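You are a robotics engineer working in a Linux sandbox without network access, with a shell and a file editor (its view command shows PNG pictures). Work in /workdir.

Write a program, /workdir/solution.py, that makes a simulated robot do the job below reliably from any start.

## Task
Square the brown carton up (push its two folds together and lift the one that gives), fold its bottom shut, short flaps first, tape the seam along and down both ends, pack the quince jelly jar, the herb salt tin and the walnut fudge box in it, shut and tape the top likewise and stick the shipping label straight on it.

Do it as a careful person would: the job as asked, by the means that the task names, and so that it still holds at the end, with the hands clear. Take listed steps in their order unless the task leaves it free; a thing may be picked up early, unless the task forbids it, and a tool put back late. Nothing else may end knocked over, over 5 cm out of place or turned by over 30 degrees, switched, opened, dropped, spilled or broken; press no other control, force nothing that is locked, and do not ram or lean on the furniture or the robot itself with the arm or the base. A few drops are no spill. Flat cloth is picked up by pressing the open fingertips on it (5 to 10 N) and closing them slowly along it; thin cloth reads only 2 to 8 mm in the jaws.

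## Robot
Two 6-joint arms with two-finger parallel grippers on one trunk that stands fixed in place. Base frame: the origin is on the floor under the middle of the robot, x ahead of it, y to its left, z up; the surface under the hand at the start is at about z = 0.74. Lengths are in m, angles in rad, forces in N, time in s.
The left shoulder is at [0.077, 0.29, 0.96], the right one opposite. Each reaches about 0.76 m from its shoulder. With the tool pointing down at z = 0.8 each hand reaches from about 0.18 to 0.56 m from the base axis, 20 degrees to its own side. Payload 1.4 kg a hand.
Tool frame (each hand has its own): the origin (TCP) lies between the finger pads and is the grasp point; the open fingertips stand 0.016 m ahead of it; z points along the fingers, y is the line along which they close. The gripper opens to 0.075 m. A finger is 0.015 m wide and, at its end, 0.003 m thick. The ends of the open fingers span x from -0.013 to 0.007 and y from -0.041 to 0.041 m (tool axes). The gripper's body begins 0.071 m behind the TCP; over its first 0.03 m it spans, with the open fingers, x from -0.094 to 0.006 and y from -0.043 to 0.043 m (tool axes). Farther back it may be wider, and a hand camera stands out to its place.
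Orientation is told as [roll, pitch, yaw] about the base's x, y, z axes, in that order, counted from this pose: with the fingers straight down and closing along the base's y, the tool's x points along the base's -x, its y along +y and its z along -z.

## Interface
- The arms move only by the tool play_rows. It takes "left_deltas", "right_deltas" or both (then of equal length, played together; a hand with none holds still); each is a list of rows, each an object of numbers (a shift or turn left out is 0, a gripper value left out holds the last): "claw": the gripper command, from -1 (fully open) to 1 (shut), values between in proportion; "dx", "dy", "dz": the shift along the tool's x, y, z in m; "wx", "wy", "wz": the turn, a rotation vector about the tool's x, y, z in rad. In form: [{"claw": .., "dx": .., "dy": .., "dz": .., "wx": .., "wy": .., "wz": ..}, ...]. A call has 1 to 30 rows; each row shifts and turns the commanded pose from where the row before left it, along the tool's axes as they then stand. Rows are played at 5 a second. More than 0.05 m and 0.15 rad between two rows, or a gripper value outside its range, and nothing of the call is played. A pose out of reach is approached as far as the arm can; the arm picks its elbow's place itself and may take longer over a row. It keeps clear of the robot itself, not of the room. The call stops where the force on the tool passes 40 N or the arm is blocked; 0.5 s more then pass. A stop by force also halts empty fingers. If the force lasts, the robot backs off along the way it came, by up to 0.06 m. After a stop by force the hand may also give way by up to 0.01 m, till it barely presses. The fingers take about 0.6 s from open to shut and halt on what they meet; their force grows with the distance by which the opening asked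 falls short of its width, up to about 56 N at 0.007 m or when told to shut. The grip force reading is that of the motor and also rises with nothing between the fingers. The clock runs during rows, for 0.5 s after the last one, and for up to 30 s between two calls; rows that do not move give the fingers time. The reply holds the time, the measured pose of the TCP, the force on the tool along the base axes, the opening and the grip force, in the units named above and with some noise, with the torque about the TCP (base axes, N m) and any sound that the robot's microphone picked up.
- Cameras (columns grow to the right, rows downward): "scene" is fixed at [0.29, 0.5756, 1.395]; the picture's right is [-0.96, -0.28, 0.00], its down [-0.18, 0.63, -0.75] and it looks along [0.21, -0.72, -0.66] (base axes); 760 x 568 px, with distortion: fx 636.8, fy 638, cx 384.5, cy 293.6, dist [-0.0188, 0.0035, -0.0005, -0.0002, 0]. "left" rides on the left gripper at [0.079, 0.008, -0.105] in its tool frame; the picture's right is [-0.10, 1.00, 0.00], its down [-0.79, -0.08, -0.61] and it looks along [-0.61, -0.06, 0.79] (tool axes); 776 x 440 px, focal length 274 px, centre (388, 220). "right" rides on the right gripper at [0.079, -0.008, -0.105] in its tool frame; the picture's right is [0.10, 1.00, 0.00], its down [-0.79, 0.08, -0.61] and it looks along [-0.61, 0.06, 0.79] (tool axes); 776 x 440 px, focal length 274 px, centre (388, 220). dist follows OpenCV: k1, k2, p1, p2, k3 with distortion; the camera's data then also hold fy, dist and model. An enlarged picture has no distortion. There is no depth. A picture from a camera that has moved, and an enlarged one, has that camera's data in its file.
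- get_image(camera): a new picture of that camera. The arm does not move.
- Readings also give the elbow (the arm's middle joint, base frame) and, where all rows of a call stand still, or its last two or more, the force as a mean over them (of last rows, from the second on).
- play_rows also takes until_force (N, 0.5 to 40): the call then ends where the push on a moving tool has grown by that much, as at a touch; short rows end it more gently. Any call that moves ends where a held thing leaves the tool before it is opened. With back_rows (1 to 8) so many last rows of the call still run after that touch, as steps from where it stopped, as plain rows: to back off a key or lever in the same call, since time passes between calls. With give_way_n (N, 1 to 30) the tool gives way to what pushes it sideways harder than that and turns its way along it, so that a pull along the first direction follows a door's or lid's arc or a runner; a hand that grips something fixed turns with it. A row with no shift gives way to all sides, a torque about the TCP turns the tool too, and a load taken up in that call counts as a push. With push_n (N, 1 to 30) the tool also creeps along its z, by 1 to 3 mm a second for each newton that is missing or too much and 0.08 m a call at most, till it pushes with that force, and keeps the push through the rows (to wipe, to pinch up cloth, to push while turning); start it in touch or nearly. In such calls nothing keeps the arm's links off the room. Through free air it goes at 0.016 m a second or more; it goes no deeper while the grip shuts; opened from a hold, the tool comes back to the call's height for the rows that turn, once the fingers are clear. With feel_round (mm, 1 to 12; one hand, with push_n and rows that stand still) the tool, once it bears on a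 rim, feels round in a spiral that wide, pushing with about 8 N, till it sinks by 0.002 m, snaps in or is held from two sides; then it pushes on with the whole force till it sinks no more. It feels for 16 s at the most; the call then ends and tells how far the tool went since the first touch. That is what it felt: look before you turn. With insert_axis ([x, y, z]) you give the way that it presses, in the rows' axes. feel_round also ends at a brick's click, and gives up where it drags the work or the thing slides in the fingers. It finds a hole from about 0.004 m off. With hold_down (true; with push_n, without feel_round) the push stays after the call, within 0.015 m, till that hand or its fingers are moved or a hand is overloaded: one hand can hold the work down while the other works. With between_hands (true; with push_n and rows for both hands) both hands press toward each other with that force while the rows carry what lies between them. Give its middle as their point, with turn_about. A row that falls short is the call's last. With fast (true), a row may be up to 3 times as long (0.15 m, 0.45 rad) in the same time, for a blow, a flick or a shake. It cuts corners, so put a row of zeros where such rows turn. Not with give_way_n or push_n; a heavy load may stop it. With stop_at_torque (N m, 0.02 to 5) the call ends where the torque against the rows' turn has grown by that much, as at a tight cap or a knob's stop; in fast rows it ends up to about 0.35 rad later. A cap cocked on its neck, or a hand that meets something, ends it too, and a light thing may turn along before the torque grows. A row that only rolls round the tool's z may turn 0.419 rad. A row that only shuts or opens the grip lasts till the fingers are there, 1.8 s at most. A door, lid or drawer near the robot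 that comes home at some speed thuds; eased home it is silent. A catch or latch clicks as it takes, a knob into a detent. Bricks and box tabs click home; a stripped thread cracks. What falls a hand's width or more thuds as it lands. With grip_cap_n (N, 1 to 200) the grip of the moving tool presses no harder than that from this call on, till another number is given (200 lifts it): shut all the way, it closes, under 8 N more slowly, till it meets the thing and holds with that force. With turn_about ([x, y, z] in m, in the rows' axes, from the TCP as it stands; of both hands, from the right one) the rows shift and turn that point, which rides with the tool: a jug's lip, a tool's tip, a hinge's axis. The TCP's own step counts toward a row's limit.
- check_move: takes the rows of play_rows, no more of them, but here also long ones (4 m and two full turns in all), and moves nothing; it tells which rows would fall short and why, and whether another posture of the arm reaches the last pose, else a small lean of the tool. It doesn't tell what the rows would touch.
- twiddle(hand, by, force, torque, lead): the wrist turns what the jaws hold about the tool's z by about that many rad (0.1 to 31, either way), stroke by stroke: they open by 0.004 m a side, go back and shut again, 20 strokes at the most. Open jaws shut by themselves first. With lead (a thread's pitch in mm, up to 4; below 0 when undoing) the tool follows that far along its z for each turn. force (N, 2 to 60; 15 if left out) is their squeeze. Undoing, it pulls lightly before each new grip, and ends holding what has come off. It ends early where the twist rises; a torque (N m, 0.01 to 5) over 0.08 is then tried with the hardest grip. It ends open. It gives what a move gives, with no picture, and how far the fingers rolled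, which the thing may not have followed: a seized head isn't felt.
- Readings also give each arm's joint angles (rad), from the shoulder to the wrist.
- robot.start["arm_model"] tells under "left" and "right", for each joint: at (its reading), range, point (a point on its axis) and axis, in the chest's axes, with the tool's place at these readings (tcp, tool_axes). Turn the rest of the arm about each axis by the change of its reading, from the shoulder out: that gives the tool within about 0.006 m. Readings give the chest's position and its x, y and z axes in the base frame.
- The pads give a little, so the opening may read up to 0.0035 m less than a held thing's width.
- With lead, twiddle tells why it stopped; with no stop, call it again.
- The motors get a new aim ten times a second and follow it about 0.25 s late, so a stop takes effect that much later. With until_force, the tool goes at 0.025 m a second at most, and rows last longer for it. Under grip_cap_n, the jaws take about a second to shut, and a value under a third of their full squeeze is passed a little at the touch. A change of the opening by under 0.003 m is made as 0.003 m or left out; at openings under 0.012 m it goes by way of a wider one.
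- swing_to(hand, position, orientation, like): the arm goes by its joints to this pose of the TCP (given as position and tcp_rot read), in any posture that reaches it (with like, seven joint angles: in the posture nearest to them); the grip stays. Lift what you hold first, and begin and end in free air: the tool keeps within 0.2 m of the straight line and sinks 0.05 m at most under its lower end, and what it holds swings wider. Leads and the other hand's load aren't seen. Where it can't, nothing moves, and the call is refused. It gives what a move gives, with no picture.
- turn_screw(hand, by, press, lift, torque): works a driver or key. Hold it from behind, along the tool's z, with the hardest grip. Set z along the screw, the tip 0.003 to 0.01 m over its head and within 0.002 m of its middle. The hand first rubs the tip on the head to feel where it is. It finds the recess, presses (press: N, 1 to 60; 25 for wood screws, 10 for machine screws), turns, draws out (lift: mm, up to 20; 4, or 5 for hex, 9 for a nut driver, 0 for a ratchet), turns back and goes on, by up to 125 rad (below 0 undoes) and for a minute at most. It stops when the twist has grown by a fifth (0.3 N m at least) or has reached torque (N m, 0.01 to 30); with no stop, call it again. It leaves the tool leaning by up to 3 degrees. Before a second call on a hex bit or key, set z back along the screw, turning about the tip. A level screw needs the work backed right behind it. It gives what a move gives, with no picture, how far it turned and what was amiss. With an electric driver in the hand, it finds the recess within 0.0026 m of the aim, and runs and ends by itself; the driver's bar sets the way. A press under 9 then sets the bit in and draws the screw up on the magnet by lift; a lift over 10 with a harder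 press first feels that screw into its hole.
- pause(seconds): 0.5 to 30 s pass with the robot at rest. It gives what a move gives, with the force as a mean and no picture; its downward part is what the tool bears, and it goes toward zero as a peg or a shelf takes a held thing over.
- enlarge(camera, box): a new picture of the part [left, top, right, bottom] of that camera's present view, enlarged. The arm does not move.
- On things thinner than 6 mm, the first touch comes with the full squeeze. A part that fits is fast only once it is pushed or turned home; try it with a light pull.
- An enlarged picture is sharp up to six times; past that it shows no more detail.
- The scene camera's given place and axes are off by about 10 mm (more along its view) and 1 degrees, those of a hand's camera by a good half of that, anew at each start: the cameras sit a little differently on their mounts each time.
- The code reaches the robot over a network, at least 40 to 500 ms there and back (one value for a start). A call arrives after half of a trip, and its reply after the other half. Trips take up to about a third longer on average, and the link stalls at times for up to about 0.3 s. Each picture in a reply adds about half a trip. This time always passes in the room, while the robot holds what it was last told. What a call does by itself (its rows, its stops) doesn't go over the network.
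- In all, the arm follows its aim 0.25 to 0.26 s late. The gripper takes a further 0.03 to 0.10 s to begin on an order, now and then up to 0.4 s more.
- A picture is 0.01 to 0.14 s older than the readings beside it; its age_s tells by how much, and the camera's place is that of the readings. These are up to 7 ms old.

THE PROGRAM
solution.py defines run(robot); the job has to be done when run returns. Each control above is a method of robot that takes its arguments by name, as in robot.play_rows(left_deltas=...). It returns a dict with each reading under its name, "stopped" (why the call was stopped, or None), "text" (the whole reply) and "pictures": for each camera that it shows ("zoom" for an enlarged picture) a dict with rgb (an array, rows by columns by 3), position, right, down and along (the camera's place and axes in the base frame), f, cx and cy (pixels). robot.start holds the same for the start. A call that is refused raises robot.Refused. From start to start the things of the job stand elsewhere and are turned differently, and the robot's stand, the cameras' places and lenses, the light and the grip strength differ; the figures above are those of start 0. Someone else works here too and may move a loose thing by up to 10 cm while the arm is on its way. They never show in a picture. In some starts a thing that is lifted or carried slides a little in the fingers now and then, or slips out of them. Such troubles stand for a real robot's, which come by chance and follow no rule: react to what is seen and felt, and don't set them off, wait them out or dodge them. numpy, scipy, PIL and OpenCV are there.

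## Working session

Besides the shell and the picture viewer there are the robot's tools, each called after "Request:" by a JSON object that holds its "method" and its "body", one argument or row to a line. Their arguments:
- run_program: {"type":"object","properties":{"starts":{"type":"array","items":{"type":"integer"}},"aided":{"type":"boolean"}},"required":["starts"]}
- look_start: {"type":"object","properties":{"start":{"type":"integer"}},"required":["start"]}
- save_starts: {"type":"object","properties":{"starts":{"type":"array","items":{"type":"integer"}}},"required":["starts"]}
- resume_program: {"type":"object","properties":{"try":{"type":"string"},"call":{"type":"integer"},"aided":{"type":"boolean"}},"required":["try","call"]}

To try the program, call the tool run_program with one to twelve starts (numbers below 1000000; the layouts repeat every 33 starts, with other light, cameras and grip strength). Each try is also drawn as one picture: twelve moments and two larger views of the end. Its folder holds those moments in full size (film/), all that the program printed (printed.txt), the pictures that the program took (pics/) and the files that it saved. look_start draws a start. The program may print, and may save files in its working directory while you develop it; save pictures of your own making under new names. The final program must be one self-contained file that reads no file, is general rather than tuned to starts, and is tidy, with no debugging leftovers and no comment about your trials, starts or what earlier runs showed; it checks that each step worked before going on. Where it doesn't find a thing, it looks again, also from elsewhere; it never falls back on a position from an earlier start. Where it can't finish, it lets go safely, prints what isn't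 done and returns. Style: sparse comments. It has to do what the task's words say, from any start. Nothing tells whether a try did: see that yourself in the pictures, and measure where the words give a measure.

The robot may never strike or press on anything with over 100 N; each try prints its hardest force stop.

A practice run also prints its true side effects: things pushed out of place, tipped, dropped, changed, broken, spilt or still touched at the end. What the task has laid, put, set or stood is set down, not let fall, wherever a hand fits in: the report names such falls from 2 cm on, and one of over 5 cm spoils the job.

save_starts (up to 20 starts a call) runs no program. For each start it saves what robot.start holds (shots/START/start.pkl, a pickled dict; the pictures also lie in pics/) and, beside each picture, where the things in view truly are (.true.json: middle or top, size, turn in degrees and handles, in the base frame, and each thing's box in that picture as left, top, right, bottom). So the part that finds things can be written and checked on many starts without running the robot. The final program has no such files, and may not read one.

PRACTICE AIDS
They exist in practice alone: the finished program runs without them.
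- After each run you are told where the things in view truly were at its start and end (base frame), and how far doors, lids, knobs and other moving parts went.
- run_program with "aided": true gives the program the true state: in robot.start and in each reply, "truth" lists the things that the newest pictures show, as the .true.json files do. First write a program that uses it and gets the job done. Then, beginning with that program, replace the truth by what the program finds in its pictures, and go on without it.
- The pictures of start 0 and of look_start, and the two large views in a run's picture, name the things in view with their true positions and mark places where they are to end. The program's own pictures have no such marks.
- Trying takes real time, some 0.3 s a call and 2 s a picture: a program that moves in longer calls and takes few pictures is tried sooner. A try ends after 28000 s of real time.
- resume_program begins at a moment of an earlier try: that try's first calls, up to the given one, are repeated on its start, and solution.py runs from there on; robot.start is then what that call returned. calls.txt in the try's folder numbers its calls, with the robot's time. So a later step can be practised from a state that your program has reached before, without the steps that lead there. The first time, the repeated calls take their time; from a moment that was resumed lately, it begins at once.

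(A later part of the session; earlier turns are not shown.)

```bash
cd /workdir; cat src/m_job.py dev/lab.py
```

```text
# ---------------------------------------------------------------- the job

VISITS = (('right', [.3, .8, -.8]), ('left', [.3, -.8, -.7]), ('right', [.6, .2, -1]))


class Job(Rig):
    """The arms, and what is known of the things on the table."""

    def __init__(self, robot):
        super().__init__(robot)
        self.places, self.carton, self.outcomes = {}, None, ()
        self.table = self.width = self.home = self.label = None

    def survey(self):
        views, angles, scenes = look_around(self)
        flat = calibrate(self, views, angles)
        self.believe(Carton(planar(*flat), FLAT))
        parts = flat_carton(flat)
        for name, middle in (('gun', (.42, -.48)), *((name, (.47, .1)) for name in (*GOODS, 'label'))):
            x = find(views[::2], name, middle, 0.28)[0]
            x = fit(views, appearance(name), x, (.01, .01, .1), (.005, .003))[0]
            self.note(name, planar(*x))
            parts += appearance(name)(x)
        self.scene_fix = align_scene(scenes, parts, self.carton.middle())
        self.table, self.width, self.things['others'] = map_table(views, self.things, self.carton.middle()[:2])

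    def on_table(self, P):
        """How far the points lie inside the table's edges."""
        x, y, _ = np.moveaxis(apply(inv(self.table), P), -1, 0)
        return np.minimum(x, np.minimum(y, self.width - y))

    def room(self, P, without=()):
        """How far the points lie from all things."""
        return np.min([distance(solid, P) for name, solid in self.solids(None, without).items() if name != 'table'], 0)

    def believe(self, carton):
        self.carton, self.things['carton'] = carton, carton.solids()

    def note(self, name, T):
        if name == 'label' and T[0, 0] < 0:
            T = T @ pose(rz(np.pi))
        self.places[name], self.things[name] = T, solids_of(name, T)

    def glance(self, around):
        """Views of the points from the scene camera, and from each hand that happens to have them in sight."""
        views = [self.view('scene', around)]
        for hand, arm in self.arms.items():
            Y = apply(inv(arm.now() @ arm.mount @ arm.lens), around)
            if (np.abs(Y[:, :2]) < Y[:, 2:] * [1.3, .75]).all(1).mean() > 0.3:
                views.append(self.view(hand))
        return views

    def visit(self, hand, target, direction, distance):
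        """A view of the target from a free hand, which then goes back; none if it cannot get there."""
        back = self[hand].aim
        if self[hand].push.any() or len(self[hand].load):
            return []
        try:
            self.travel(**{hand: view_pose(self, hand, target, direction, distance)})
        except Failed:
            return []
        view = self.view(hand)
        self.travel(**{hand: back})
        return [view]

    def see(self, name, hand, closely=False):
        """Finds a loose thing again, first where it was, then all round and from other sides."""
        T = self.places[name]
        x, middle = np.r_[T[:2, 3], heading(T[:3, 0])], T[:3, 3] + EZ * 0.04
        views = self.visit(hand, middle, [.4, 0, -1], 0.22) if closely else [self.view(hand)]
        found, share = fit(views, appearance(name), x, (.02, .02, .2 if SYMMETRY[name] else 1e-6))[:2]
        for radius, side in ((.12, None), (.15, 0), (.25, .5), (.25, -.5)):
            if share > 0.5:
                break
            views += [self.view('scene', middle + shell([-radius] * 3, [radius] * 3, 1))] if side is None else \
                self.visit(hand, middle, [.4, side, -1], 0.36)
            found, share = find(views, name, x[:2], radius)
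        need(share > 0.35, f'the {name} is not to be seen')
        self.note(name, planar(*found[:2], x[2] + (wrap(found[2] - x[2], SYMMETRY[name]) if SYMMETRY[name] else 0)))
        return self.places[name]

    def see_carton(self, *guesses):
        """Finds the carton in one of the guessed states; looks from other sides as long as it is in doubt."""
        P, middle = guesses[0].points(), guesses[0].middle()
        views = self.glance(middle + (P - middle) * 1.7)
        for hand, direction in (*VISITS, (None, None)):
            fits = [fit_carton(views, c, 0) for c in guesses]
            if len(fits) > 1 or fits[0][1] < 0.55:
                fits += [fit_carton(views, c, 0.13) for c in guesses]
            carton, share, error = max(fits, key=lambda found: found[1])
            self.debug_fit(views, guesses, 0, carton, share, error)
            if share > 0.4:
                self.believe(carton)
            if not hand or (share > 0.5 and error < 0.003):
                break
            views += self.visit(hand, carton.middle() if share > 0.4 else middle, direction, 0.36)
        need(share > 0.4, 'the carton is not to be seen as it should stand')
        return carton

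    def expect(self, *outcomes):
        """Notes how the carton may come out of what the hands are about to do."""
        self.outcomes = outcomes

    def review(self):
        """Looks how the carton has come out."""
        self.believe(self.outcomes[0])
        self.see_carton(*self.outcomes)

    def confirm(self, within=0.008):
        """Makes sure that the carton is still where the hands were sent."""
        before = self.carton.frame
        need((np.array(gap(self.see_carton(self.carton).frame, before)) < [within, 0.08]).all(), 'the carton has moved')
        return self.carton


def let_be(rig):
    """Sets down what is held, lets go of the carton and draws the hands back."""
    rig.things['carton'] = {(k, name): solid for k, c in enumerate([rig.carton, *rig.outcomes])
                            for name, solid in c.solids().items()}
    for hand, arm in rig.arms.items():
        if arm.lost_load():
            name, H = arm.held
            G = arm.now() @ inv(H)
            rig.note(name, planar(*G[:2, 3], heading(G[:3, 0])))
            arm.carry()
    for hand in sorted(HANDS, key=lambda hand: rig[hand].held is not None):
        arm = rig[hand]
        with suppress(Failed):
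            rig.press(**{hand: 0 * EZ})
            if not arm.held:
                let_go(rig, hand, min(OPEN, arm.width + 0.025 * (arm.jaws < 0.001 < arm.width)))
            rig.move(**{hand: raised(arm.aim, .05) if arm.held else raised(arm.aim, .01) @ shift(-EZ * .05)}, step=.02)
        with suppress(Failed):
            if arm.held:
                put_down(rig, hand, rig.places[arm.held[0]])
            rig.travel(**{hand: REST[hand]})


def persist(rig, action, done=None, tries=3):
    """Repeats an action till its aim is seen to be reached, or it runs through; a hitch means a fresh start."""
    reason = 'it does not come out as it should'
    for _ in range(tries):
        if done and done(rig.carton):
            return
        try:
            rig.expect()
            action(rig)
            if not done:
                return
        except Failed as hitch:
            reason = str(hitch)
            rig.debug('HITCH ' + reason)
            let_be(rig)
            rig.see_carton(rig.carton, *rig.outcomes)
    need(done and done(rig.carton), reason)


def lay_flat_open(rig):
    flat = flat_goal(rig)
    sliding = sum(gap(flat, rig.carton.frame)) > 0.001
    make_room(rig, flat, sliding)
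    if sliding:
        slide_flat(rig, flat)
    open_up(rig)


def square(rig):
    def next_step(rig):
        c = rig.carton
        if abs(c.frame[2, 1]) > 0.7:
            square_up(rig)
        elif c.angle > rad(33):
            stand_up(rig)
            rig.mark('stood')
        else:
            lay_flat_open(rig)
            rig.mark('half')

    persist(rig, next_step, lambda c: abs(c.frame[2, 1]) > 0.7 and rad(84.5) < c.angle < rad(99), 12)


def shut(rig):
    def bent(*flaps):
        return lambda c: min(c.flaps.get(flap, 0) for flap in flaps) > rad(30 if len(flaps) == 1 else 60)

    persist(rig, shift_carton, lambda c: at_spot(c) or bent(FRONT)(c))
    persist(rig, fold_short_flaps, bent(*SHORTS))
    rig.mark('short%d' % rig.carton.upright())
    persist(rig, shift_carton, at_spot)
    persist(rig, bend_front_flap, bent(FRONT))
    persist(rig, bend_back_flap, bent(BACK))


def seal(rig):
    try:
        persist(rig, tape)
    except Failed:
        if not (min(rig.carton.flaps.get(flap, 0) for flap in (FRONT, BACK)) > rad(85) and taped(rig)):
            raise


def pack(rig):
    persist(rig, shift_carton, at_spot)
    for name in STOWAGE:
        persist(rig, lambda rig: stow(rig, name), lambda c: name not in rig.places, 4)


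def label(rig):
    persist(rig, stick_label)
    check_label(rig)


def finish(rig):
    persist(rig, return_gun, lambda c: (np.array(gap(rig.places['gun'], rig.home)) < [0.03, 0.3]).all())
    rig.travel(**REST)


STEPS = [('look round', lambda rig: rig.survey()),
         ('lay the tape gun ready', lambda rig: persist(rig, stage_gun)),
         ('square the carton up', square),
         ('fold the bottom shut', shut),
         ('tape the bottom', seal),
         ('turn the carton over', lambda rig: persist(rig, turn_over, Carton.upright, 5)),
         ('pack the goods', pack),
         ('fold the top shut', shut),
         ('tape the top', seal),
         ('stick the label on', label),
         ('put the tape gun back', finish)]


def run(robot):
    rig = Job(robot)
    for k, (_, step) in enumerate(STEPS):
        try:
            step(rig)
        except Exception as trouble:
            left = [name for name, _ in STEPS[k:]]
            with suppress(Exception):
                let_be(rig)
                finish(rig)
                left.pop()
            print(f'Stopped, since {trouble}. Not done: {", ".join(left) or "nothing"}.')
            return
    print('The carton is packed, taped and labelled.')
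"""Development harness: loads src/*.py, adds truth-based looking, marks and prints."""
import os, sys, glob, pickle, time
for _f in sorted(glob.glob('/workdir/src/[a-z]_*.py')): exec(compile(open(_f).read(), _f, 'exec'))
np.set_printoptions(precision=3, suppress=True, linewidth=220)
DRY = bool(os.environ.get('DRY')); deg = np.degrees
def mm(v): return np.round(np.asarray(v)*1000).astype(int)
def true_carton(things):
    """Carton from one picture's truth."""
    t = {x['name'].replace('brown carton ', ''): x for x in things}
    w = [v['now'] if 'back' not in k else 180-v['now'] for k, v in t.items() if k.endswith('wall')]
    if not w: return None
    c = Carton(np.eye(4), rad(w[0])); P = []; Q = []; A = []; B = []
    for k, v in t.items():
        s = k.split()
        if k == 'brown carton': P.append(EZ*CARD/2); Q.append(v['centre'])
        elif s[-1] == 'wall':
            W, L = c.wall(s[0]); P.append(apply(W, [L/2, 0, -CARD/2])); Q.append(v['centre']); A.append(-EY); B.append(v['axis'])
        elif s[-1] == 'flap':
            F = c.flap(s[0], s[1], 0); P.append(F[:3, 3]); Q.append(v['pivot']); A.append(F[:3, 0]); B.append(v['axis']); c.flaps[s[0], s[1]] = rad(v['now'])
    P, Q = np.array(P), np.array(Q); R = Rotation.align_vectors(np.r_[Q-Q.mean(0), np.array(B)*.07], np.r_[P-P.mean(0), np.array(A)*.07])[0].as_matrix()
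    c.frame = pose(R, Q.mean(0)-R@P.mean(0)); return c
def describe(c):
    R = c.frame[:3, :3]
    return (f"mid={mm(c.middle())} x={R[:,0].round(2)} y={R[:,1].round(2)} wall={deg(c.angle):.1f} " +
            ' '.join(f'{k[0][0]}{k[1][0]}={deg(a):.0f}' for k, a in sorted(c.flaps.items(), key=lambda a: a[0][::-1]) if abs(a) > .03))
def why(hand, H, stages, P, grace=0.):
    for F, S, *f in stages:
        q, m = ik(hand, F@H); q = leaning(hand, q, f[0]) if f else q; d = {k: clearance(hand, q[None], P, {k: v}, grace)[0] for k, v in S.items()}; k = min(d, key=d.get)
        print(f'     p={mm((F@H)[:3,3])} z={(F@H)[:3,2].round(2)} q={q.round(2)} m={m:.2f} {k} {d[k]*1000:.0f}')
def canon(c, packed=None):
    """True carton relabelled so that its upper end is 'bottom' and x points to the left."""
    if abs(c.frame[2,1])<.7: return c
    M=c.middle(); R=c.frame[:3,:3]; fl=dict(c.flaps); ang=c.angle; sw={'front':'back','back':'front','left':'right','right':'left','top':'bottom','bottom':'top'}
    if R[2,1]>0: R=R@rx(np.pi); ang=np.pi-ang; fl={(sw[n] if n in('front','back') else n,sw[e]):a for (n,e),a in fl.items()}
    if R[1,0]<0: R=R@ry(np.pi); fl={(sw[n],e):a for (n,e),a in fl.items()}
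    n=Carton(pose(R),ang,fl); return n.but(shift(M-n.middle())@n.frame)

NAMES={'box':'walnut fudge box','jar':'quince jelly jar','tin':'herb salt tin','gun':'red tape gun','label':'shipping label'}
OPT=dict(cheat=True,debug=True,quiet=False,roller=1)
def _getstate(v): return {k:x for k,x in v.__dict__.items() if k!='colour'}
def _setstate(v,d):
    v.__dict__.update(d); red,green,blue=np.log(cv2.GaussianBlur(v.rgb.astype(np.float32),(0,0),.6)+4).transpose(2,0,1)
    v.colour=np.dstack([red-green,green-blue,(red+green+blue)/3]); v.colour[~v.free]=np.nan
View.__getstate__=_getstate; View.__setstate__=_setstate
def caller(k=2): return sys._getframe(k).f_code.co_name
def cdiff(c,t):
    d=logr(c.frame[:3,:3]@t.frame[:3,:3].T); fl=[f'{k[0][0]}{k[1][0]}{deg(c.flaps.get(k,0)-a):+.0f}' for k,a in t.flaps.items() if abs(c.flaps.get(k,0)-a)>.1]
    e=(c.middle()-t.middle())*1000; bad=np.linalg.norm(e)>6 or np.linalg.norm(d)>.06 or abs(c.angle-t.angle)>.08
    return f"err={e.round(1)} rot={deg(d).round(1)} wall{deg(c.angle-t.angle):+.1f} {' '.join(fl)}",bad
class Lab(Job):
    def __init__(s, robot):
        s.n=0; s.t=0; s.truth={}; s.tc=None; s.M=np.eye(4); s.fits=[]; s.take(robot.start); Job.__init__(s,robot)
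    def take(s,r):
        if r.get('truth') and not DRY:
            for t in r['truth']: s.truth[t['name']]=t
            s.tc=true_carton(r['truth']) or s.tc
    def true(s): return canon(s.tc.but(s.M@s.tc.frame))
    def true_place(s,name):
        t=s.truth[NAMES[name]]; return s.M@planar(*t['centre'][:2],rad(t['yaw']+90*(name=='label')))
    def call(s,name,**k):
        r=Job.call(s,name,**k); s.n+=1; s.take(r)
        if name=='play_rows' and not DRY:
            with open('joints.pkl','ab') as f:
                for h,a in s.arms.items():
                    if h+'_deltas' in k: q=ik(h,a.read)[0]; pickle.dump(dict(n=s.n,hand=h,cmd=ik(h,a.command)[0],read=q,aim=a.angles(a.aim),at=a.joints(),give=a.give(q,a.push),lag=a.lag,push=a.push,weight=a.weight,rows=len(k[h+'_deltas']),F=r[h+'_force'],who=caller(4)+'.'+caller(3)),f)
        if any('out of reach' in k for k in r): print('  SHORT',s.n,caller(4),caller(5),[k for k in r if 'out of reach' in k][0][:150])
        if 'left_position' in r:
            s.r=r; s.t=r['time']; extra=[l for l in r['text'].split('\n') if l.strip() and not l.startswith(('time','left_','right_','chest','left joints','right joints'))]
            if extra: print('  TEXT',s.n,' / '.join(extra)[:200])
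        return r
    def play(s,paths,jaws=None,pushes=None,**o):
        if DRY:
            out={}
            for h,p in paths.items():
                q=ik(h,np.array(p[::2]+p[-1:]))[0]; P=np.vstack([hand_points(np.ravel((jaws or {}).get(h,s[h].jaws))[-1]),s[h].load])
                for k,v in s.solids(None if len(paths)==2 else h,['carton']).items():
                    if k not in('table','load') and (d:=clearance(h,q,P,{k:v}).min())<.003 and not (k.split()[0] in NAMES and k.split()[0]==getattr(s,'cur',0)): out[h[0]+':'+k]=int(d*1000)
            if len(paths)==2:
                d=min(clearance('right',ik('right',paths['right'][min(i,len(paths['right'])-1)])[0][None],s['right'].points(),arm_solids('left',paths['left'][min(i,len(paths['left'])-1)],s['left'].jaws))[0] for i in range(0,max(map(len,paths.values())),2))
                if d<.005: out['arms']=int(d*1000)
            f=sys._getframe(1)
            while f.f_code.co_name in('move','press','grip','settle','together','play'): f=f.f_back
            if out: print('  CLOSE',f.f_code.co_name,f.f_lineno,out)
        Job.play(s,paths,jaws,pushes,**o)
        if DRY:
            for h,w in (jaws or {}).items():
                if np.ravel(w)[-1]==0:
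                    f=sys._getframe(1); W=.002
                    while f:
                        if f.f_code.co_name=='pick_up': W=GRIPS[f.f_locals['name']][0]
                        f=f.f_back
                    s[h].width=s.robot.w[h]=W
    def survey(s):
        if not DRY:
            Job.survey(s); print('  found',*[f"{k} {mm((s.places[k]-s.true_place(k))[:2,3])}" for k in NAMES if NAMES[k] in s.truth],'table',mm(s.table[:2,3]),deg(heading(s.table[:3,0])).round(),s.width,len(s.things['others'])); return
        L=pickle.load(open('/workdir/dev/layouts.pkl','rb'))[s.robot.n]; s.believe(Carton(L['carton'],FLAT)); s.table,s.width,s.things['others']=L['table']
        for k in NAMES: s.note(k,L[k])
        for h in HANDS: s.robot.T[h]=s[h].read=s[h].aim=ASIDE[h]; s[h].sync()
    def debug_cal(s,x,a,b):
        t=s.truth['brown carton']; s.M=planar(*x[30:])@inv(planar(*t['centre'][:2],rad(t['yaw'])))
        print(f'  cal {np.median(abs(a)):.2f} {np.median(abs(b)):.2f}',deg(x[:6]).round(1),deg(x[12:18]).round(1),'trunk',mm(x[24:30]),'flat',mm(x[30:32]),deg(x[32]).round())
    def see(s,name,hand,**k):
        s.cur=name
        if DRY:
            if k: s.visit(hand,s.places[name][:3,3]+EZ*.04,[.4,0,-1],.22)
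            return s.places[name]
        s.truth.pop(NAMES[name],None); before=s.places[name]; s.seen=[]
        try: G=Job.see(s,name,hand,**k)
        finally: pickle.dump((s.seen,name,before,s.true_place(name) if NAMES[name] in s.truth else None),open(f'see_{s.n:03}.pkl','wb'))
        if NAMES[name] in s.truth:
            T=s.true_place(name); print(f'[{s.n} {s.t:.0f}s] {caller()} {name} at',mm(G[:2,3]),'moved',mm((G-before)[:2,3]),'err',((G-T)[:2,3]*1000).round(1),deg(wrap(heading(G[:3,0])-heading(T[:3,0]),SYMMETRY[name] or 1e-9)).round(1),'tilt',s.truth[NAMES[name]].get('tilt'),len(s.seen))
        return G
    def view(s,*a,**k):
        if DRY: return None
        v=Job.view(s,*a,**k); s.seen=getattr(s,'seen',[])[-7:]+[v]; return v
    def debug_fit(s,views,guesses,radius,c,share,error):
        s.fits.append(f"{''.join(v.camera[0] for v in views)}:{share:.2f}/{error*1000:.1f}"); s.last=(views,guesses,radius)
    def see_carton(s,*guesses,**k):
        if DRY: s.believe(guesses[0]); return s.carton
        who=caller(3) if caller() in('review','confirm') else caller(); who+='?'*(caller()=='confirm')
        s.fits=[]
        try: c=Job.see_carton(s,*guesses,**k)
        except Failed:
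            if not OPT['cheat']: raise
            c=guesses[0]
        finally: pickle.dump((*s.last,s.true()),open(f'fit_{s.n:03}.pkl','wb'))
        t=s.true(); text,bad=cdiff(c,t); print(f'[{s.n} {s.t:.0f}s]',who,describe(t),'|',text,*s.fits,'BAD'*int(bad))
        if bad and OPT['cheat']:
            g=min(guesses,key=lambda g:gap(g.frame,t.frame)[1]+abs(g.angle-t.angle)); s.believe(g.but(t.frame,t.angle if g.angle!=FLAT else None,{k:a for k,a in t.flaps.items() if g.flaps.get(k)!=np.pi/2}))
        return s.carton
    def debug(s,tag):
        if tag.startswith('HITCH'): print(f'[{s.n} {s.t:.0f}s]',tag); assert not DRY,tag
        if DRY or not OPT['debug']: return
        s.call('get_image',camera='scene'); c=s.true(); F=c.lid() if abs(c.frame[2,1])>.7 else c.frame
        print(f'[{s.n} {s.t:.0f}s] ({tag})',describe(c),*[f"{h[0]}:{mm(apply(inv(F)@s[h].now(),s[h].point))} e={mm(F[:3,:3].T@(apply(s[h].now(),s[h].point)-apply(s[h].aim,s[h].point)))}" for h in HANDS])
    def debug_roller(s,lid,H,place,along,up):
        if DRY or not OPT['roller']: return
        R=s['right']; G=R.now()@inv(H); r=s.r; t=''
        if OPT['roller']>1:
            s.truth.pop(NAMES['gun'],None); s.call('get_image',camera='scene'); g=s.truth.get(NAMES['gun'])
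            if g:
                L=s.true().lid(); c,h=apply(s.M,g['centre']),apply(s.M,g['handles'][0]); Q=Rotation.align_vectors([h-c,G[:3,2]],[[-.094,-.017,0],EZ],[np.inf,1])[0].as_matrix()
                t=f"true {mm(apply(inv(L),c+Q@(ROLLER-[0,0,.029])))} slip {deg(logr(G[:3,:3].T@Q)).round(0)} tilt {g['tilt']} lid {mm((inv(lid)@L)[:3,3])}"
        print(f"   {s.n} {np.array([*place,along,up])} at {mm(apply(inv(lid)@G,ROLLER))} w {R.width*1000:.1f} F {(lid[:3,:3].T@r['right_force']).round(0)}",t)
    def debug_tape(s,views,F,lengths):
        print('  tape',''.join(v.camera[0] for v in views),tape_cover(views,F,lengths)); pickle.dump((views,F,lengths,s.true()),open(f'tape_{s.n:03}_{len(lengths)}_{lengths[0]*1000:.0f}.pkl','wb'))
    def debug_label(s,views,L,x,share,errors):
        t=s.truth.get(NAMES['label']); print('  label',''.join(v.camera[0] for v in views),(x*[1000,1000,57,1000,57,57]).round(1),f'{share:.2f}',(errors[:3]*[1000,1000,57]).round(1),'true',mm(apply(s.M,t['centre'])-L[:3,3]),deg(wrap(rad(t['yaw']+90)+heading(s.M[:3,0])-heading(L[:3,0]),np.pi)).round(1),t['tilt'])
        pickle.dump((views,L),open(f'label_{s.n:03}.pkl','wb'))
    def mark(s,name):
        if not DRY: pickle.dump({k:v for k,v in s.__dict__.items() if k not in('robot','seen','last','r')},open(f'mark_{name}.pkl','wb')); print('MARK',name,'call',s.n)
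def describe(c):
    R=c.frame[:3,:3]
    return (f"{mm(c.middle())} yaw={deg(heading(R[:,0])):.0f} up={R[2,1]:.2f} wall={deg(c.angle):.1f} "+' '.join(f'{k[0][0]}{k[1][0]}={deg(a):.0f}' for k,a in sorted(c.flaps.items(),key=lambda a:a[0][::-1]) if abs(a)>.05 and not(k[1]=='top' and abs(a-1.57)<.1)))
_best_of=best_of
def best_of(hand,options,*a,**k):
    i,m=_best_of(hand,options,*a,**k); f=sys._getframe(1)
    if (f.f_code.co_name=='select' or (f.f_code.co_name=='choose' and f.f_locals['spread'] is None)) and m<(.45 if OPT['quiet'] else .7):
        T=a[0][0][0]@(options[i] if np.ndim(options)==3 else options[0,i]); print(f"  low {hand[0]} {f.f_locals.get('what',caller(3))}: m={m:.2f} z={T[:3,2].round(2)}")
        if m<.2 and np.ndim(options)==3 and not OPT['quiet']: why(hand,options[i],a[0],a[1])
    return i,m
if DRY: short_of_flap=lambda *a:.005
def start(robot,steps,mark=None):
    if mark:
        g=Lab.__new__(Lab); g.__dict__.update(pickle.load(open(f'/workdir/runs/{mark}.pkl','rb'))); g.robot=robot
        if DRY: robot.T={h:g[h].command for h in HANDS}; robot.w={h:g[h].width for h in HANDS}
    else: g=Lab(robot)
    for k in steps:
        try:
            g.expect()
            if callable(k): k(g)
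            else: STEPS[k][1](g); g.mark(f's{k}')
        except Failed as e:
            print('FAILED',k,e)
            if DRY and not OPT['quiet']: raise
            break
    return g
if DRY:
    taped=lambda rig: [rig.travel(**{h:view_pose(rig,h,apply(rig.carton.lid(),[w*.1085,0,-.025]),-w*rig.carton.lid()[:3,0]-.7*EZ,.26)}) or rig.travel(**{h:b}) for h,w,b in (('right',-1,rig['right'].aim),('left',1,rig['left'].aim))]
    see_label=lambda rig,L,loose:(np.eye(4),1)
    _now=Arm.now; Arm.now=lambda s: s.aim if hasattr(s,'aim') else _now(s)
def torques(g,F):
    for h in HANDS:
        a=g[h]; qc=ik(h,a.command)[0]; qr=ik(h,a.read)[0]; R=F[:3,:3].T
        print(f'     {h[0]} cmd-read',mm(qc-qr),'ff',mm(a.give(qr,a.push)),'lag',a.lag.round(1),'miss',mm(a.angles(a.aim)-a.joints()),'F',(R@g.r[h+'_force']).round(0))
```

```bash
cd /workdir; cat src/i_shut.py src/j_pack.py
```

```text
# ---------------------------------------------------------------- shutting an end

def fold_short_flaps(rig):
    """Each hand bends a short flap in with the pad of a finger, both at once so that the carton stays put."""
    c, flaps, width = rig.carton, dict(zip(HANDS, SHORTS)), 0.04
    most = {'left': 124 if c.upright() else 140, 'right': 140}  # the left flap must not be bent onto the tin
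    slant, tilt, side = grid(range(-48, 49, 8), range(0, 61, 6), (-1, 1))
    R = rx(-rad(tilt)) @ slanted(slant, side)
    pads = np.c_[0 * side + 0.003, -side * width / 2, 0 * side + 0.014]
    options = pose(R) @ shift(-pads)
    points = hand_points(width)
    points = points[points[:, 2] < -0.012]
    creases = {hand: c.flap(*flaps[hand], 0) for hand in HANDS}
    F = {hand: pose(axes(creases[other_of(hand)][:3, 3] - T[:3, 3], T[:3, 0]), T[:3, 3])
         for hand, T in creases.items()}

    def spot(hand, part, out=0.0, up=0.0):
        return F[hand] @ shift(rx(rad(most[hand]) * part) @ [0, 0.055 + up, -CARD / 2 - out])

    def bent(part):
        return c.but(flaps={flaps[hand]: rad(most[hand]) * part for hand in HANDS})

    H = {}
    for hand in HANDS * 2:
        other = other_of(hand)
        stages = [(spot(hand, *way), {**rig.solids(carton=bent(way[0]).solids([flaps[hand]])),
                                      **(arm_solids(other, spot(other, *way) @ H[other], width) if H else {})})
                  for way in ((0, .025, .03), (0,), (.3,), (.6,), (.92,))]
        k = select(hand, 'fold a short flap', options, stages, points, abs(slant) * .003 + abs(tilt - 15) * .006, .015)
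        H[hand], rig[hand].point = options[k], pads[k]

    def follow(parts, force, step, *off):
        pushes = {hand: F[hand][:3, :3] @ rx(rad(most[hand]) * parts[-1]) @ EZ * force for hand in HANDS}
        rig.move(**{hand: [spot(hand, part, *off) @ H[hand] for part in parts] for hand in HANDS}, step=step,
                 pushes=pushes)

    rig.travel(**{hand: spot(hand, 0, .025, .03) @ H[hand] for hand in HANDS}, jaws=dict.fromkeys(HANDS, width))
    rig.confirm()
    rig.expect(bent(0.58))
    follow([0], 0, .015, .008)
    rig.settle(*HANDS)
    follow([.06], 2.5, .012)
    for first, last in ((.06, .22), (.22, .5), (.5, .75), (.75, 1)):
        follow(np.linspace(first, last, 5), 3.3, .012)
    rig.call('pause', seconds=4)
    rig.debug('bent')
    follow(np.linspace(1, .47, 8), 0, .02)
    rig.move(**{hand: rig[hand].aim @ shift(-EZ * .03) for hand in HANDS})
    for arm in rig.arms.values():
        arm.point = TIP
    rig.review()


def pinch_end(rig, flap, others):
    """The left hand takes an upright long flap by its near end. Returns the hold."""
    c, way = rig.carton, 1 if flap == FRONT else -1
    holds, slant, _ = pinches(way * np.arange(48, 97, 8), -way * np.array([.08, .07]), 0.018)
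    stages = [(c.flap(*flap, rad(angle)), {**rig.solids(carton=c.solids([flap, *SHORTS])), **others})
              for angle in (0, 40, 75)] + [(c.flap(*flap, rad(80)), TRUNK, -EZ * 3)]
    H = holds[select('left', 'bend a long flap', holds, stages, hand_points(0.01), abs(abs(slant) - 80) * .002)]
    A = c.flap(*flap) @ H
    rig.travel(left=A @ shift(-EZ * 0.045), jaws={'left': 0.04})
    rig.confirm()
    rig.expect(c.but(flaps={flap: rad(45), **dict.fromkeys(SHORTS, rad(87))}))
    rig.move(left=A, step=0.015)
    rig.settle('left')
    rig.grip('left', [.02, .01, 0], 4)
    pinched(rig, 'left')
    return H


def bend(rig, flap, H, first, last, down):
    poses = [rig.carton.flap(*flap, rad(angle)) @ H for angle in np.linspace(first, last, 8)]
    rig.move(left=poses, step=0.012, pushes={'left': -EZ * down})


def let_spring(rig, flap, H):
    bend(rig, flap, H, 80, 48, 0)
    rig.grip('left', 0.025, 3)
    rig.move(left=rig['left'].aim @ shift(-EZ * 0.05), step=0.02)
    rig.review()


def bend_front_flap(rig):
    """Bends the first long flap till it stays half shut, while the right hand holds the short ones down."""
    c = rig.carton
    lid = c.lid()
    tilt, aside = grid(range(10, 41, 5), (.025, .035, .045))
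    holds = pose(rx(-rad(tilt)) @ axes(-EZ, EY), np.c_[0 * tilt, aside, 0 * tilt - 0.03]) @ shift(-TIP)
    stages = [(lid @ shift([0, .015, .07]), rig.solids(carton=c.folded(0, -15, 80).solids())),
              *((lid, rig.solids(carton=c.folded(angle, -15).solids(SHORTS))) for angle in (0, 40, 75))]
    hold = lid @ holds[select('right', 'hold the short flaps', holds, stages, hand_points(OPEN), tilt * .002)]
    H = pinch_end(rig, FRONT, arm_solids('right', hold, OPEN))
    rig.travel(right=raised(hold, 0.02) @ shift(-EZ * 0.05), jaws={'right': OPEN})
    rig.settle('right')
    rig.move(right=[raised(hold, 0.008) @ shift(-EZ * 0.04), hold], step=0.015, pushes={'right': -EZ * 2})
    rig.debug('held')
    bend(rig, FRONT, H, 0, 80, 2)
    rig.debug('rolled')
    rig.move(right=hold @ shift(-EZ * 0.06), pushes={'right': 0 * EZ})
    rig.believe(c.folded(80, 0, 90))
    rig.travel(right=REST['right'])
    let_spring(rig, FRONT, H)


def bend_back_flap(rig):
    H = pinch_end(rig, BACK, {})
    rig.press(left=-EZ * 2.5)
    bend(rig, BACK, H, 0, 80, 2.5)
    rig.call('pause', seconds=4)
    rig.debug('rolled')
    let_spring(rig, BACK, H)


def hold_shut(rig, others):
    """The left hand presses both long flaps down with its open fingertips, and stays clear of the other solids."""
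    shut, point = rig.carton.folded(90, 90, 90), np.array([.005, 0, .016])
    lid = shut.lid()
    tilt, along = grid(range(30, 76, 5), (.04, .06, .08))
    holds = pose(ry(rad(tilt)) @ axes(-EZ, EX), along[:, None] * EX) @ shift(-point)
    around = rig.solids(carton=shut.solids([FRONT, BACK, *SHORTS]))
    stages = [(raised(lid, 0.07), rig.solids()), *((lid, {**around, **solids}) for solids in others)]
    H = lid @ holds[select('left', 'hold the flaps down', holds, stages, hand_points(.03), tilt * .004 + along * 2, .02)]
    rig['left'].point = point
    rig.travel(left=raised(H, 0.08), jaws={'left': OPEN})
    rig.confirm()
    rig.expect(shut, shut.folded(48, 48, 87))
    rig.move(left=raised(H, 0.05))
    rig.settle('left')
    angles, radius = rad(np.r_[np.linspace(40, 90, 14), 90, 90]), 0.058
    widths = np.minimum(OPEN, SHORT + CARD - 2 * radius * np.sin(angles) + CARD * np.cos(angles))
    pushes = -EZ * np.interp(np.arange(16), [-1, 3, 8, 15], [0, 5, 8, 11])[:, None]
    rig.play({'left': [raised(H, radius * np.cos(angle)) for angle in angles]}, {'left': widths}, {'left': pushes})
    rig.believe(shut)
    return rig.see_carton(shut)
# ---------------------------------------------------------------- loose things

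# For each: its width in the jaws, their opening, their squeeze, its weight and its centre of mass.
GRIPS = {'box': (.05, OPEN, 12, 1.2, (0, 0, .018)), 'jar': (.054, OPEN, 25, 2.2, (0, 0, .037)),
         'tin': (.052, OPEN, 20, 1.2, (0, 0, .03)), 'gun': (.022, .055, 200, 4.5, (.02, 0, .029))}
# For each good: its place on the carton's floor, its lean toward the middle, the tool's pitch, and the grip's place.
STOWAGE = {'box': ((0, -.038), -20, -5, .01), 'jar': ((0, .034), 12, 10, 0), 'tin': ((.067, .03), 12, 5, 0)}
FLOOR = 2 * CARD + 0.0005


def over(rig, name, G):
    return [(raised(G, up), rig.solids(None, [name])) for up in (0, .06)]


def pick_up(rig, hand, name, holds, cost=0.0):
    """Takes a thing with the best of the holds and lifts it a little. Returns the hold as it came out."""
    arm, (width, jaws, squeeze, weight, centre) = rig[hand], GRIPS[name]
    for _ in range(5):
        before = rig.places[name]
        roll = np.abs(ik(hand, before @ holds)[0][:, 5]) * 0.05
        H = holds[select(hand, f'take the {name}', holds, over(rig, name, before), hand_points(jaws), cost + roll)]
        rig.travel(**{hand: raised(before @ H, 0.065)}, jaws={hand: jaws})
        G = rig.see(name, hand)
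        if (np.array(gap(G, before)) > [0.02, 0.2]).any():
            continue
        rig.move(**{hand: [raised(G @ H, 0.045), G @ H]}, step=0.02)
        rig.settle(hand)
        rig.grip(hand, 0, grip_cap_n=squeeze)
        if abs(arm.width - width) < 0.006:
            H = inv(G) @ arm.now()
            arm.carry(apply(inv(H), points_of(name)), weight, apply(inv(H), centre), (name, H))
            del rig.things[name]
            rig.move(**{hand: raised(G @ H, 0.03)}, step=0.02)
            return H
        let_go(rig, hand, jaws)
        rig.move(**{hand: raised(G @ H, 0.065)})
    raise Failed(f'the {name} could not be gripped')


def let_go(rig, hand, width):
    rig[hand].carry()
    rig[hand].point = TIP
    rig.grip(hand, width, 4, grip_cap_n=200)


def put_down(rig, hand, G):
    name, H = rig[hand].held
    rig.travel(**{hand: raised(G @ H, 0.03)})
    rig.move(**{hand: raised(G @ H, 0.004)}, step=0.012)
    rig[hand].carry()
    rig.note(name, G)
    rig.move(**{hand: raised(G @ H, -0.001)}, step=0.005)
    let_go(rig, hand, GRIPS[name][1])
    rig.move(**{hand: raised(G @ H, 0.065)})
    rig.see(name, hand)


def holds_on(name, pitches, along=0.0):
    """The tool's poses on a good, with the fingertips a little under its top, and the pitch of each."""
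    yaw, pitch = grid((0, 180) if name == 'box' else range(0, 360, 15), pitches)
    R = rz(rad(yaw)) @ ry(rad(pitch)) @ axes(-EZ, EX)
    depth = 0.018 if name == 'box' else 0.023
    return pose(R, rz(rad(yaw)) @ EX * along + EZ * (GOODS[name][2] - depth)) @ shift(-TIP), pitch


def move_good(rig, name, spots, cost, suits=lambda G: True):
    """The left hand takes a good to the cheapest free spot that suits."""
    holds, pitch = holds_on(name, range(-55, 16, 10))
    radius, P = np.hypot(*GOODS[name][:2]) / 2, np.c_[spots, np.full(len(spots), TABLE + 0.015)]
    cost = cost + 8 * np.maximum(0, radius + 0.035 - rig.room(P, [name]))
    spots = spots[np.argsort(cost + 99 * (rig.on_table(P) < radius / 2 + 0.02))][:40]
    H = pick_up(rig, 'left', name, holds, np.abs(pitch + 20) * .004)
    turns = pose(rz(rad(np.arange(0, 360, 10))))
    for spot in spots:
        G = planar(*spot, 0)
        crowded = rig.room(apply(G @ turns, points_of(name)), [name]).min(1) < 0.015
        k, merit = best_of('left', turns @ H, over(rig, name, G), hand_points(OPEN), 0,
                           np.abs(ik('left', G @ turns @ H)[0][:, 5]) * 0.1 + crowded, 0.012)
        if merit > 0.5 and not crowded[k] and suits(G @ turns[k]):
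            put_down(rig, 'left', G @ turns[k])
            return
    raise Failed(f'there is no room for the {name}')


def make_room(rig, flat, sliding):
    """Moves the goods that stand where the carton or the left hand will pass."""
    half = Carton(flat, rad(45))
    states = [Carton(flat, FLAT), Carton(flat, rad(105)), *plan_standing(rig, half)[3],
              *(standing(*SPOT[False], rad(angle)) for angle in (45, 90, 140)), standing(*TURNED)]
    hand = [flat @ on_strip(-.145, 0) @ plan_opening(rig, flat)[0]]
    if sliding:
        hand += [T @ shift(-EX * .01) @ plan_slide(rig, rig.carton.frame, flat)[0]['left'] for T in (rig.carton.frame, flat)]
    swept = np.vstack([*(state.points() for state in states), *apply(np.array(hand), hand_points(0))])
    spots = np.c_[tuple(grid(np.arange(.27, .55, .02), np.arange(0, .42, .02)))]
    for name in sorted(GOODS, key=lambda name: -rig.places[name][1, 3]):
        low = swept[swept[:, 2] < TABLE + GOODS[name][2] + 0.03]
        if distance(rig.things[name][''], low).min() < 0.025:
            away = np.linalg.norm(spots[:, None] - low[:, :2], axis=2).min(1) - GOODS[name][0] / 2
            near = np.linalg.norm(spots - rig.places[name][:2, 3], axis=1)
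            move_good(rig, name, spots, near + 10 * np.maximum(0, 0.05 - away))


def stow(rig, name):
    """The right hand sets a good down in the carton, leaning so that the hand stays clear of the walls."""
    (x, y), lean, pitch, along = STOWAGE[name]
    holds = holds_on(name, [pitch], along)[0]

    def in_reach(G):
        return best_of('right', holds, over(rig, name, G), hand_points(OPEN), room=0.012)[1] > 0.6

    if not in_reach(rig.places[name]):
        spots = np.c_[tuple(grid(np.arange(.29, .46, .02), np.arange(-.06, .1, .02)))]
        move_good(rig, name, spots, np.linalg.norm(spots - [.32, -.02], axis=1), in_reach)
    rig.travel(left=REST['left'])
    pick_up(rig, 'right', name, holds)
    lid = rig.see_carton(rig.carton).lid()
    floor = planar(*lid[:2, 3], heading(lid[:3, 0]), TABLE + FLOOR)
    edge = -np.sign(y) * GOODS[name][1] / 2 * EY

    def inside(up, part):
        T = floor @ shift(np.array([x, y * part, up]) + edge) @ pose(rx(rad(lean) * part)) @ shift(-edge)
        return within_reach('right', T @ holds[0])

    way = [inside(*point) for point in ((.205, 0), (.15, 0), (.1, .3), (.06, .75), (.015, 1))]
    rig.travel(right=way[0])
    rig.move(right=way[1:], step=0.025)
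    rig.settle('right')
    rig.move(right=inside(-0.002, 1), step=0.008)
    rig.debug('stowed')
    let_go(rig, 'right', GOODS[name][1] + 0.01)
    del rig.places[name]
    rig.move(right=[inside(0, 1) @ shift(-EZ * 0.03), *way[2:0:-1], inside(0.18, 0)], step=0.025)
    rig.travel(right=REST['right'])
```

```bash
cd /workdir; cat src/k_tape.py src/l_label.py
```

```text
# ---------------------------------------------------------------- taping

# The roller's way: mm along the seam, mm over the lid, the handle's rise in degrees, N along, N up, and rows.
FAR_HALF = np.array([
    (-150, -58, 82, 0, 0, 0), (-135, -58, 84, 0, 0, 3), (-120.5, -58, 84, 1.5, 0, 4), (-120.5, -58, 84, 5.5, .5, 5),
    (-120.5, -40, 84, 5.5, .8, 3), (-120.5, -24, 84, 5.5, .8, 3), (-120.5, -8, 84, 5.5, .8, 3),
    (-120.5, -8, 84, 1.5, .5, 3), (-118.5, 6, 84, 1.5, .3, 2), (-110, 9, 83, 1.5, -.5, 2), (-110, 8.4, 82, 2.7, -5, 3),
    (-110, 9, 82, 1, -.5, 3), (-97, 13, 80, 1, 0, 3), (-97, 12, 80, .5, -6, 3), (-60, 12, 68, .5, -6, 5)])
NEAR_HALF = np.array([
    FAR_HALF[-1], (0, 12, 56, .5, -6, 6), (50, 12, 48, .5, -6, 5), (98, 12, 43, .5, -6, 5), (100, 12, 42, .5, -2, 2),
    (110, 8.4, 42, 0, -1.5, 2), (110, 8.4, 42, -1.8, -5, 3), (111, 9, 41, 0, -1, 3), (121.5, 3, 39, 0, -.3, 2),
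    (120.5, -9, 36, -1, -.3, 2), (120.5, -9, 36, -5.5, -.5, 4), (120.5, -26, 31, -5.5, -.8, 3),
    (120.5, -42, 30, -5.5, -.8, 3), (120.5, -56, 30, -5.5, -.8, 3)])
CUTS = np.array([NEAR_HALF[-1], *((120.5, -56, rise, -4.5, -.3, 3) for rise in range(38, 69, 6))])
BACKHAND = pose(ry(-rad(20)) @ axes(-EZ, EX), [-.045, -.017, .008]) @ shift(-TIP)
FOREHANDS = pose(ry(-rad(np.arange(10, 36, 6.0))) @ axes(-EZ, -EX), [-.06, -.017, .012]) @ shift(-TIP)


def gun_at(along, up, rise):
    """The gun's frame in the lid's."""
    R = ry(-rad(rise)) @ np.array([[-1.0, 0, 0], [0, 0, 1], [0, 1, 0]])
    return pose(R, np.array([along, 0, up]) / 1000) @ shift(-ROLLER)


def backhand_merit(rig, G):
    return best_of('right', BACKHAND[None], over(rig, 'gun', G), hand_points(.055))[1]


def stage_gun(rig):
    """Lays the tape gun aside, turned so that the right hand can take it as it has to for taping."""
    G, points = rig.places['gun'], points_of('gun')
    x, y, yaw = grid(np.arange(.3, .53, .02), np.arange(-.74, -.5, .02), rad(np.arange(0, 61, 10)))
    spots = pose(rz(yaw), np.c_[x, y, 0 * x + TABLE])
    P = apply(spots, points[::2])
    busy = rings(SPOT[False], .2, [TABLE])
    if rig.carton.angle == FLAT:
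        busy = np.vstack([busy, apply(flat_goal(rig), [[.3, -.1, 0], [.3, 0, 0], [.26, .12, 0]])])
    away = np.linalg.norm(P[:, :, None, :2] - busy[:, :2], axis=3).min((1, 2))
    cost = 8 * np.maximum(0, 0.1 - away) + np.hypot(x - .37, y + .66)
    cost += 99 * ((rig.on_table(apply(spots, [.03, 0, 0])) < 0.05) | (rig.room(P, ['gun']).min(1) < 0.02))
    best = (-9, None, None)
    for k in np.argsort(cost)[:150]:
        if 1 - cost[k] > best[0] and (merit := backhand_merit(rig, spots[k])) > 0.3:
            stages = over(rig, 'gun', spots[k]) + over(rig, 'gun', G)
            j, other = best_of('right', FOREHANDS, stages, hand_points(.055), room=.012)
            best = max(best, (min(merit, other) - cost[k], spots[k], j), key=lambda plan: plan[0])
    need(best[0] > -1, 'there is no room for the tape gun')
    pick_up(rig, 'right', 'gun', FOREHANDS, 0.1 * np.abs(np.arange(len(FOREHANDS)) - best[2]))
    if rig.home is None:
        rig.home = rig.places['gun']
    put_down(rig, 'right', best[1])


def return_gun(rig):
    stages = over(rig, 'gun', rig.home)
    merits = [best_of('right', H[None], stages, hand_points(.055), room=.012)[1] for H in FOREHANDS]
    pick_up(rig, 'right', 'gun', FOREHANDS, -np.array(merits))
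    put_down(rig, 'right', rig.home)


def gun_sweep(rig, lid, H, legs, asked=False):
    """The right arm and the gun as solids at each leg, where they stand or where they are asked to."""
    sweep = []
    for *place, along, up, _ in legs:
        T = lid @ gun_at(*place) @ H
        if asked:
            T = fk('right', rig['right'].asked(T, lid[:3, :3] @ [along, 0, up]))
        sweep.append({**arm_solids('right', T, GRIPS['gun'][0]), **solids_of('gun', T @ inv(H))})
    return sweep


def roll_on(rig, lid, H, legs):
    """Goes from the first leg to the last, and lets the arm catch up after each."""
    for start, (*place, along, up, rows) in zip(legs, legs[1:]):
        path = [lid @ gun_at(*point) @ H for point in np.linspace(start[:3], place, int(rows) + 1)[1:]]
        rig.play({'right': path}, pushes={'right': lid[:3, :3] @ [along, 0, up]})
        rig.debug_roller(lid, H, place, along, up)


def cut_tape(rig, lid, H):
    """Tips the gun till the blade is heard to cut, and draws it off the wall."""
    before = rig.snaps
    for legs in zip(CUTS, CUTS[1:]):
        roll_on(rig, lid, H, legs)
        if rig.snaps > before:
            break
    along, up, rise = legs[1][:3]
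    roll_on(rig, lid, H, [legs[1], (along, up, rise, 0, 0, 3), (along + 25, up, rise, 0, 0, 4)])


def hold_aside(rig, lid, H):
    """The left hand leaves the seam and holds the carton by the far edge of its lid."""
    arm, P = rig['left'], lid @ shift([.06, -.06, 0])
    late = NEAR_HALF[[2, 6, 11, 13]]
    stages = [(P, {**rig.solids(), **solids}) for solids in gun_sweep(rig, lid, H, [NEAR_HALF[0], *late])]
    stages += [(P, grown(solids, 0.02), -EZ * 15) for solids in gun_sweep(rig, lid, H, [*late, CUTS[5]], True)]
    hold, merit = choose('left', stages, lambda R: 0.4 * np.arccos(-R[:, 2, 2]))
    need(merit > 0.1, 'the left hand finds no way to hold the carton')
    rig.press(left=0 * EZ)
    rig.move(left=raised(arm.aim, 0.025))
    arm.point = TIP
    rig.travel(left=raised(P @ hold, 0.025), jaws={'left': 0})
    rig.move(left=P @ hold, step=0.01, pushes={'left': -EZ * 3})
    rig.press(left=-EZ * 15)


def tape_cover(views, F, lengths):
    """How much of a stretch along the frame's x is seen to be redder than the card beside it; nan if out of sight."""
    along, across = np.meshgrid(lengths, (-.055, .055, -.008, .008))
    P, rises = apply(F, np.stack([along, across, 0 * along], -1)), []
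    for view in views:
        if unit(view.eye - F[:3, 3]) @ F[:3, 2] > 0.3:
            red = view.read(view.tinted((1, 0, 0), 1), P)
            rises.append(red[2:] - np.fmin(*red[:2]))
    rises = np.ma.median(np.ma.masked_invalid(np.reshape(rises, (-1, 2, len(lengths)))), 0) if rises else None
    return np.nan if rises is None or rises.count() < 0.7 * rises.size else (rises > 0.12).mean()


def taped(rig):
    """Whether tape is seen all along the seam and down both ends."""
    lid = rig.see_carton(rig.carton).lid()
    views = rig.glance(rig.carton.points())
    for hand, way, lengths in (('right', 0, np.arange(-.1, .101, .01)), ('right', -1, np.arange(-.01, .0151, .005)),
                               ('left', 1, np.arange(-.015, .0101, .005))):
        F = lid @ pose(ry(way * np.pi / 2), [way * (LONG / 2 + CARD), 0, -.025 * abs(way)])
        for aside in (0, .5, -.5):
            if np.isnan(tape_cover(views, F, lengths)):
                views += rig.visit(hand, F[:3, 3], aside * F[:3, 1] - F[:3, 2] - 0.7 * EZ, 0.26)
        rig.debug_tape(views, F, lengths)
        if tape_cover(views, F, lengths) < 0.8:
            return False
    return True


def tape(rig):
    """Shuts the long flaps and runs one strip up the far wall, along the seam and down the near wall."""
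    if backhand_merit(rig, rig.places['gun']) < 0.15:
        stage_gun(rig)
    lid = hold_shut(rig, gun_sweep(rig, rig.carton.lid(), BACKHAND, FAR_HALF[[1, 6, 9, -1]])).lid()
    H = pick_up(rig, 'right', 'gun', BACKHAND[None])
    rig['right'].point = apply(inv(H), ROLLER)
    rig.travel(right=lid @ gun_at(*FAR_HALF[0, :3]) @ H)
    rig.settle('right')
    rig.press(left=-EZ * 17)
    rig.mark('ready%d' % rig.carton.upright())
    lay_strip(rig, lid, H)


def lay_strip(rig, lid, H):
    before = rig.snaps
    roll_on(rig, lid, H, FAR_HALF)
    hold_aside(rig, lid, H)
    roll_on(rig, lid, H, NEAR_HALF)
    whole = rig.snaps == before
    cut_tape(rig, lid, H)
    rig.press(left=0 * EZ)
    rig.move(left=raised(rig['left'].aim, 0.03))
    rig.travel(left=REST['left'])
    put_down(rig, 'right', rig.places['gun'])
    need(taped(rig) and whole, 'the tape does not run all the way')
# ---------------------------------------------------------------- the label

def plan_label(rig, L, lid):
    """A pinch on the label's overhanging corner, how the label tips in it on the stand, and its place on the lid."""
    slant, side, roll, turn, first, last = grid(range(15, 76, 15), (-1, 1), (-1, 1), (0, 180), range(0, 31, 5),
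                                                (5, 10, 15))
    ahead, up = np.c_[np.cos(rad(slant)), -side * np.sin(rad(slant)), 0 * slant], roll[:, None] * EZ
    tips = np.c_[0 * slant - 0.03, side * 0.02, 0 * slant]
    holds = pose(np.stack([np.cross(up, ahead), up, ahead], -1), tips) @ shift(-TIP)

    def tipped(pitch, across):
        corner = np.c_[0 * slant + LABEL[0] / 2, -side * across, 0 * slant]
        return shift(corner) @ pose(rotv(np.cross(EZ, ahead) * rad(pitch)[:, None])) @ shift(-corner)

    taken = tipped(first, 0.02)
    places = pose(rz(rad(turn))) @ shift(side[:, None] * EY * 0.037)
    laid = places @ tipped(last, LABEL[1] / 2)
    meeting = pose((taken @ holds)[:, :3, :3], tips) @ shift(-TIP)
    low = pose((laid @ holds)[:, :3, :3], apply(places @ holds, TIP) + EZ * 0.006) @ shift(-TIP)
    options = np.array([meeting @ shift(-EZ * 0.04), meeting, taken @ holds, laid @ holds, low @ shift(-EZ * 0.04)])
    points = hand_points(0.01)
    k = select('left', 'place the label', options, [(T, rig.solids()) for T in (L, L, L, lid, lid)],
               points[points[:, 2] < -0.012], first * .012 + last * .015 + abs(slant - 60) * .003, 0.008)
    return holds[k], meeting[k], taken[k], places[k], laid[k], low[k]


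def take_label(rig, lid):
    """The left hand pinches the label's overhanging corner and lifts it off its stand. Returns the plan for it."""
    L = raised(rig.see('label', 'left', closely=True), LABEL_HEIGHT)
    H, meeting, taken, place, laid, low = plan_label(rig, L, lid)
    rig.travel(left=L @ meeting @ shift(-EZ * 0.04), jaws={'left': 0.035})
    rig.move(left=L @ meeting, step=0.015)
    rig.settle('left')
    parts = np.linspace(0, 1, 7)
    rig.play({'left': [between(L @ meeting, L @ taken @ H, t) for t in parts] + [L @ taken @ H] * 2},
             {'left': 0.024 * (1 - parts)})
    rig.move(left=raised(rig['left'].aim, 0.025), step=0.008)
    rig['left'].carry(apply(inv(H), shell([*-LABEL / 2, 0], [*LABEL / 2, 0], .02)))
    return H, lid @ place, lid @ laid @ H, lid @ low


def see_label(rig, L, loose):
    """How the label lies off the pose L, as a motion in the level plane, and how much of its outline is there."""
    def motion(x):
        return shift(L[:3, 3] + [*x[:2], 0]) @ pose(rz(x[2])) @ shift(-L[:3, 3])

    def model(x):
        return [([plate(nudge(motion(x) @ L, [0, 0, *x[3:], 0]), -LABEL / 2, LABEL / 2, 0)], LIGHT)]

    views = rig.glance(apply(L, shell([-.09] * 3, [.09] * 3, 1)))
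    for aside in (.5, 0, None):
        x, share, errors = fit(views, model, np.zeros(6), [.01, .01, .2, *np.array([.005, .15, .15]) * loose],
                               (.02, .012, .008, .004, .003))
        rig.debug_label(views, L, x, share, errors)
        if aside is None or (share > 0.6 and errors[:2].max() < 0.003):
            return motion(x), share
        views += rig.visit('right', L[:3, 3], [.3, aside, -1], 0.28)


def stick_label(rig):
    """The left hand lays the label on one half of the lid; the right one presses it on, part by part."""
    left, lid = rig['left'], rig.see_carton(rig.carton).lid()
    H, D, T, low = take_label(rig, lid)
    rig.travel(left=raised(T, 0.03))
    rig.settle('left')
    left.carry()
    off, share = see_label(rig, left.now() @ inv(H), 1)
    need(share > 0.3, 'the label is not in the fingers')
    back = rig.see_carton(rig.carton).lid() @ inv(lid)
    D, T, low = back @ D, back @ inv(off) @ T, back @ inv(off) @ low
    dabs = [D @ shift([u, v, 0]) for u, v in ((.025, 0), (.042, 0), (.008, 0), (-.012, 0), (-.04, 0))]
    stages = [*((dabs[0], {**rig.solids(), **arm_solids('left', low @ shift(-EZ * back), .01)}) for back in (0, .04)),
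              (raised(dabs[0], .04), {**rig.solids(), **arm_solids('left', raised(T, .03), .01)}),
              (dabs[1], rig.solids()), (dabs[-1], rig.solids())]
    K, merit = choose('right', stages, lambda R: 0.5 * np.arccos(-R[:, 2, 2]))
    need(merit > 0.1, 'the right hand finds no way to press the label on')

    def dab(P):
        rig.move(right=[raised(P @ K, .015), raised(P @ K, .003)], step=.015)
        rig.move(right=P @ K, step=.005, pushes={'right': -EZ * 6})

    def lift():
        rig.press(right=0 * EZ)
        rig.move(right=raised(rig['right'].aim, .015))

    rig.move(left=raised(T, 0.02))
    rig.settle('left')
    rig.move(left=[T, low], step=.008)
    rig.travel(right=raised(dabs[0] @ K, .04), jaws={'right': 0})
    dab(dabs[0])
    rig.grip('left', .008, 3)
    rig.move(left=raised(low, .002) @ shift(-EZ * .04), step=.008)
    rig.travel(left=REST['left'])
    for P in dabs[1:]:
        lift()
        dab(P)
    lift()
    rig.travel(right=REST['right'])
    rig.label = D


def check_label(rig):
    off, share = see_label(rig, rig.label, 0.02)
    need(share > 0.3, 'the label is not on the lid')
    need(abs(heading(off[:3, 0])) < rad(10), 'the label is on askew')
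```

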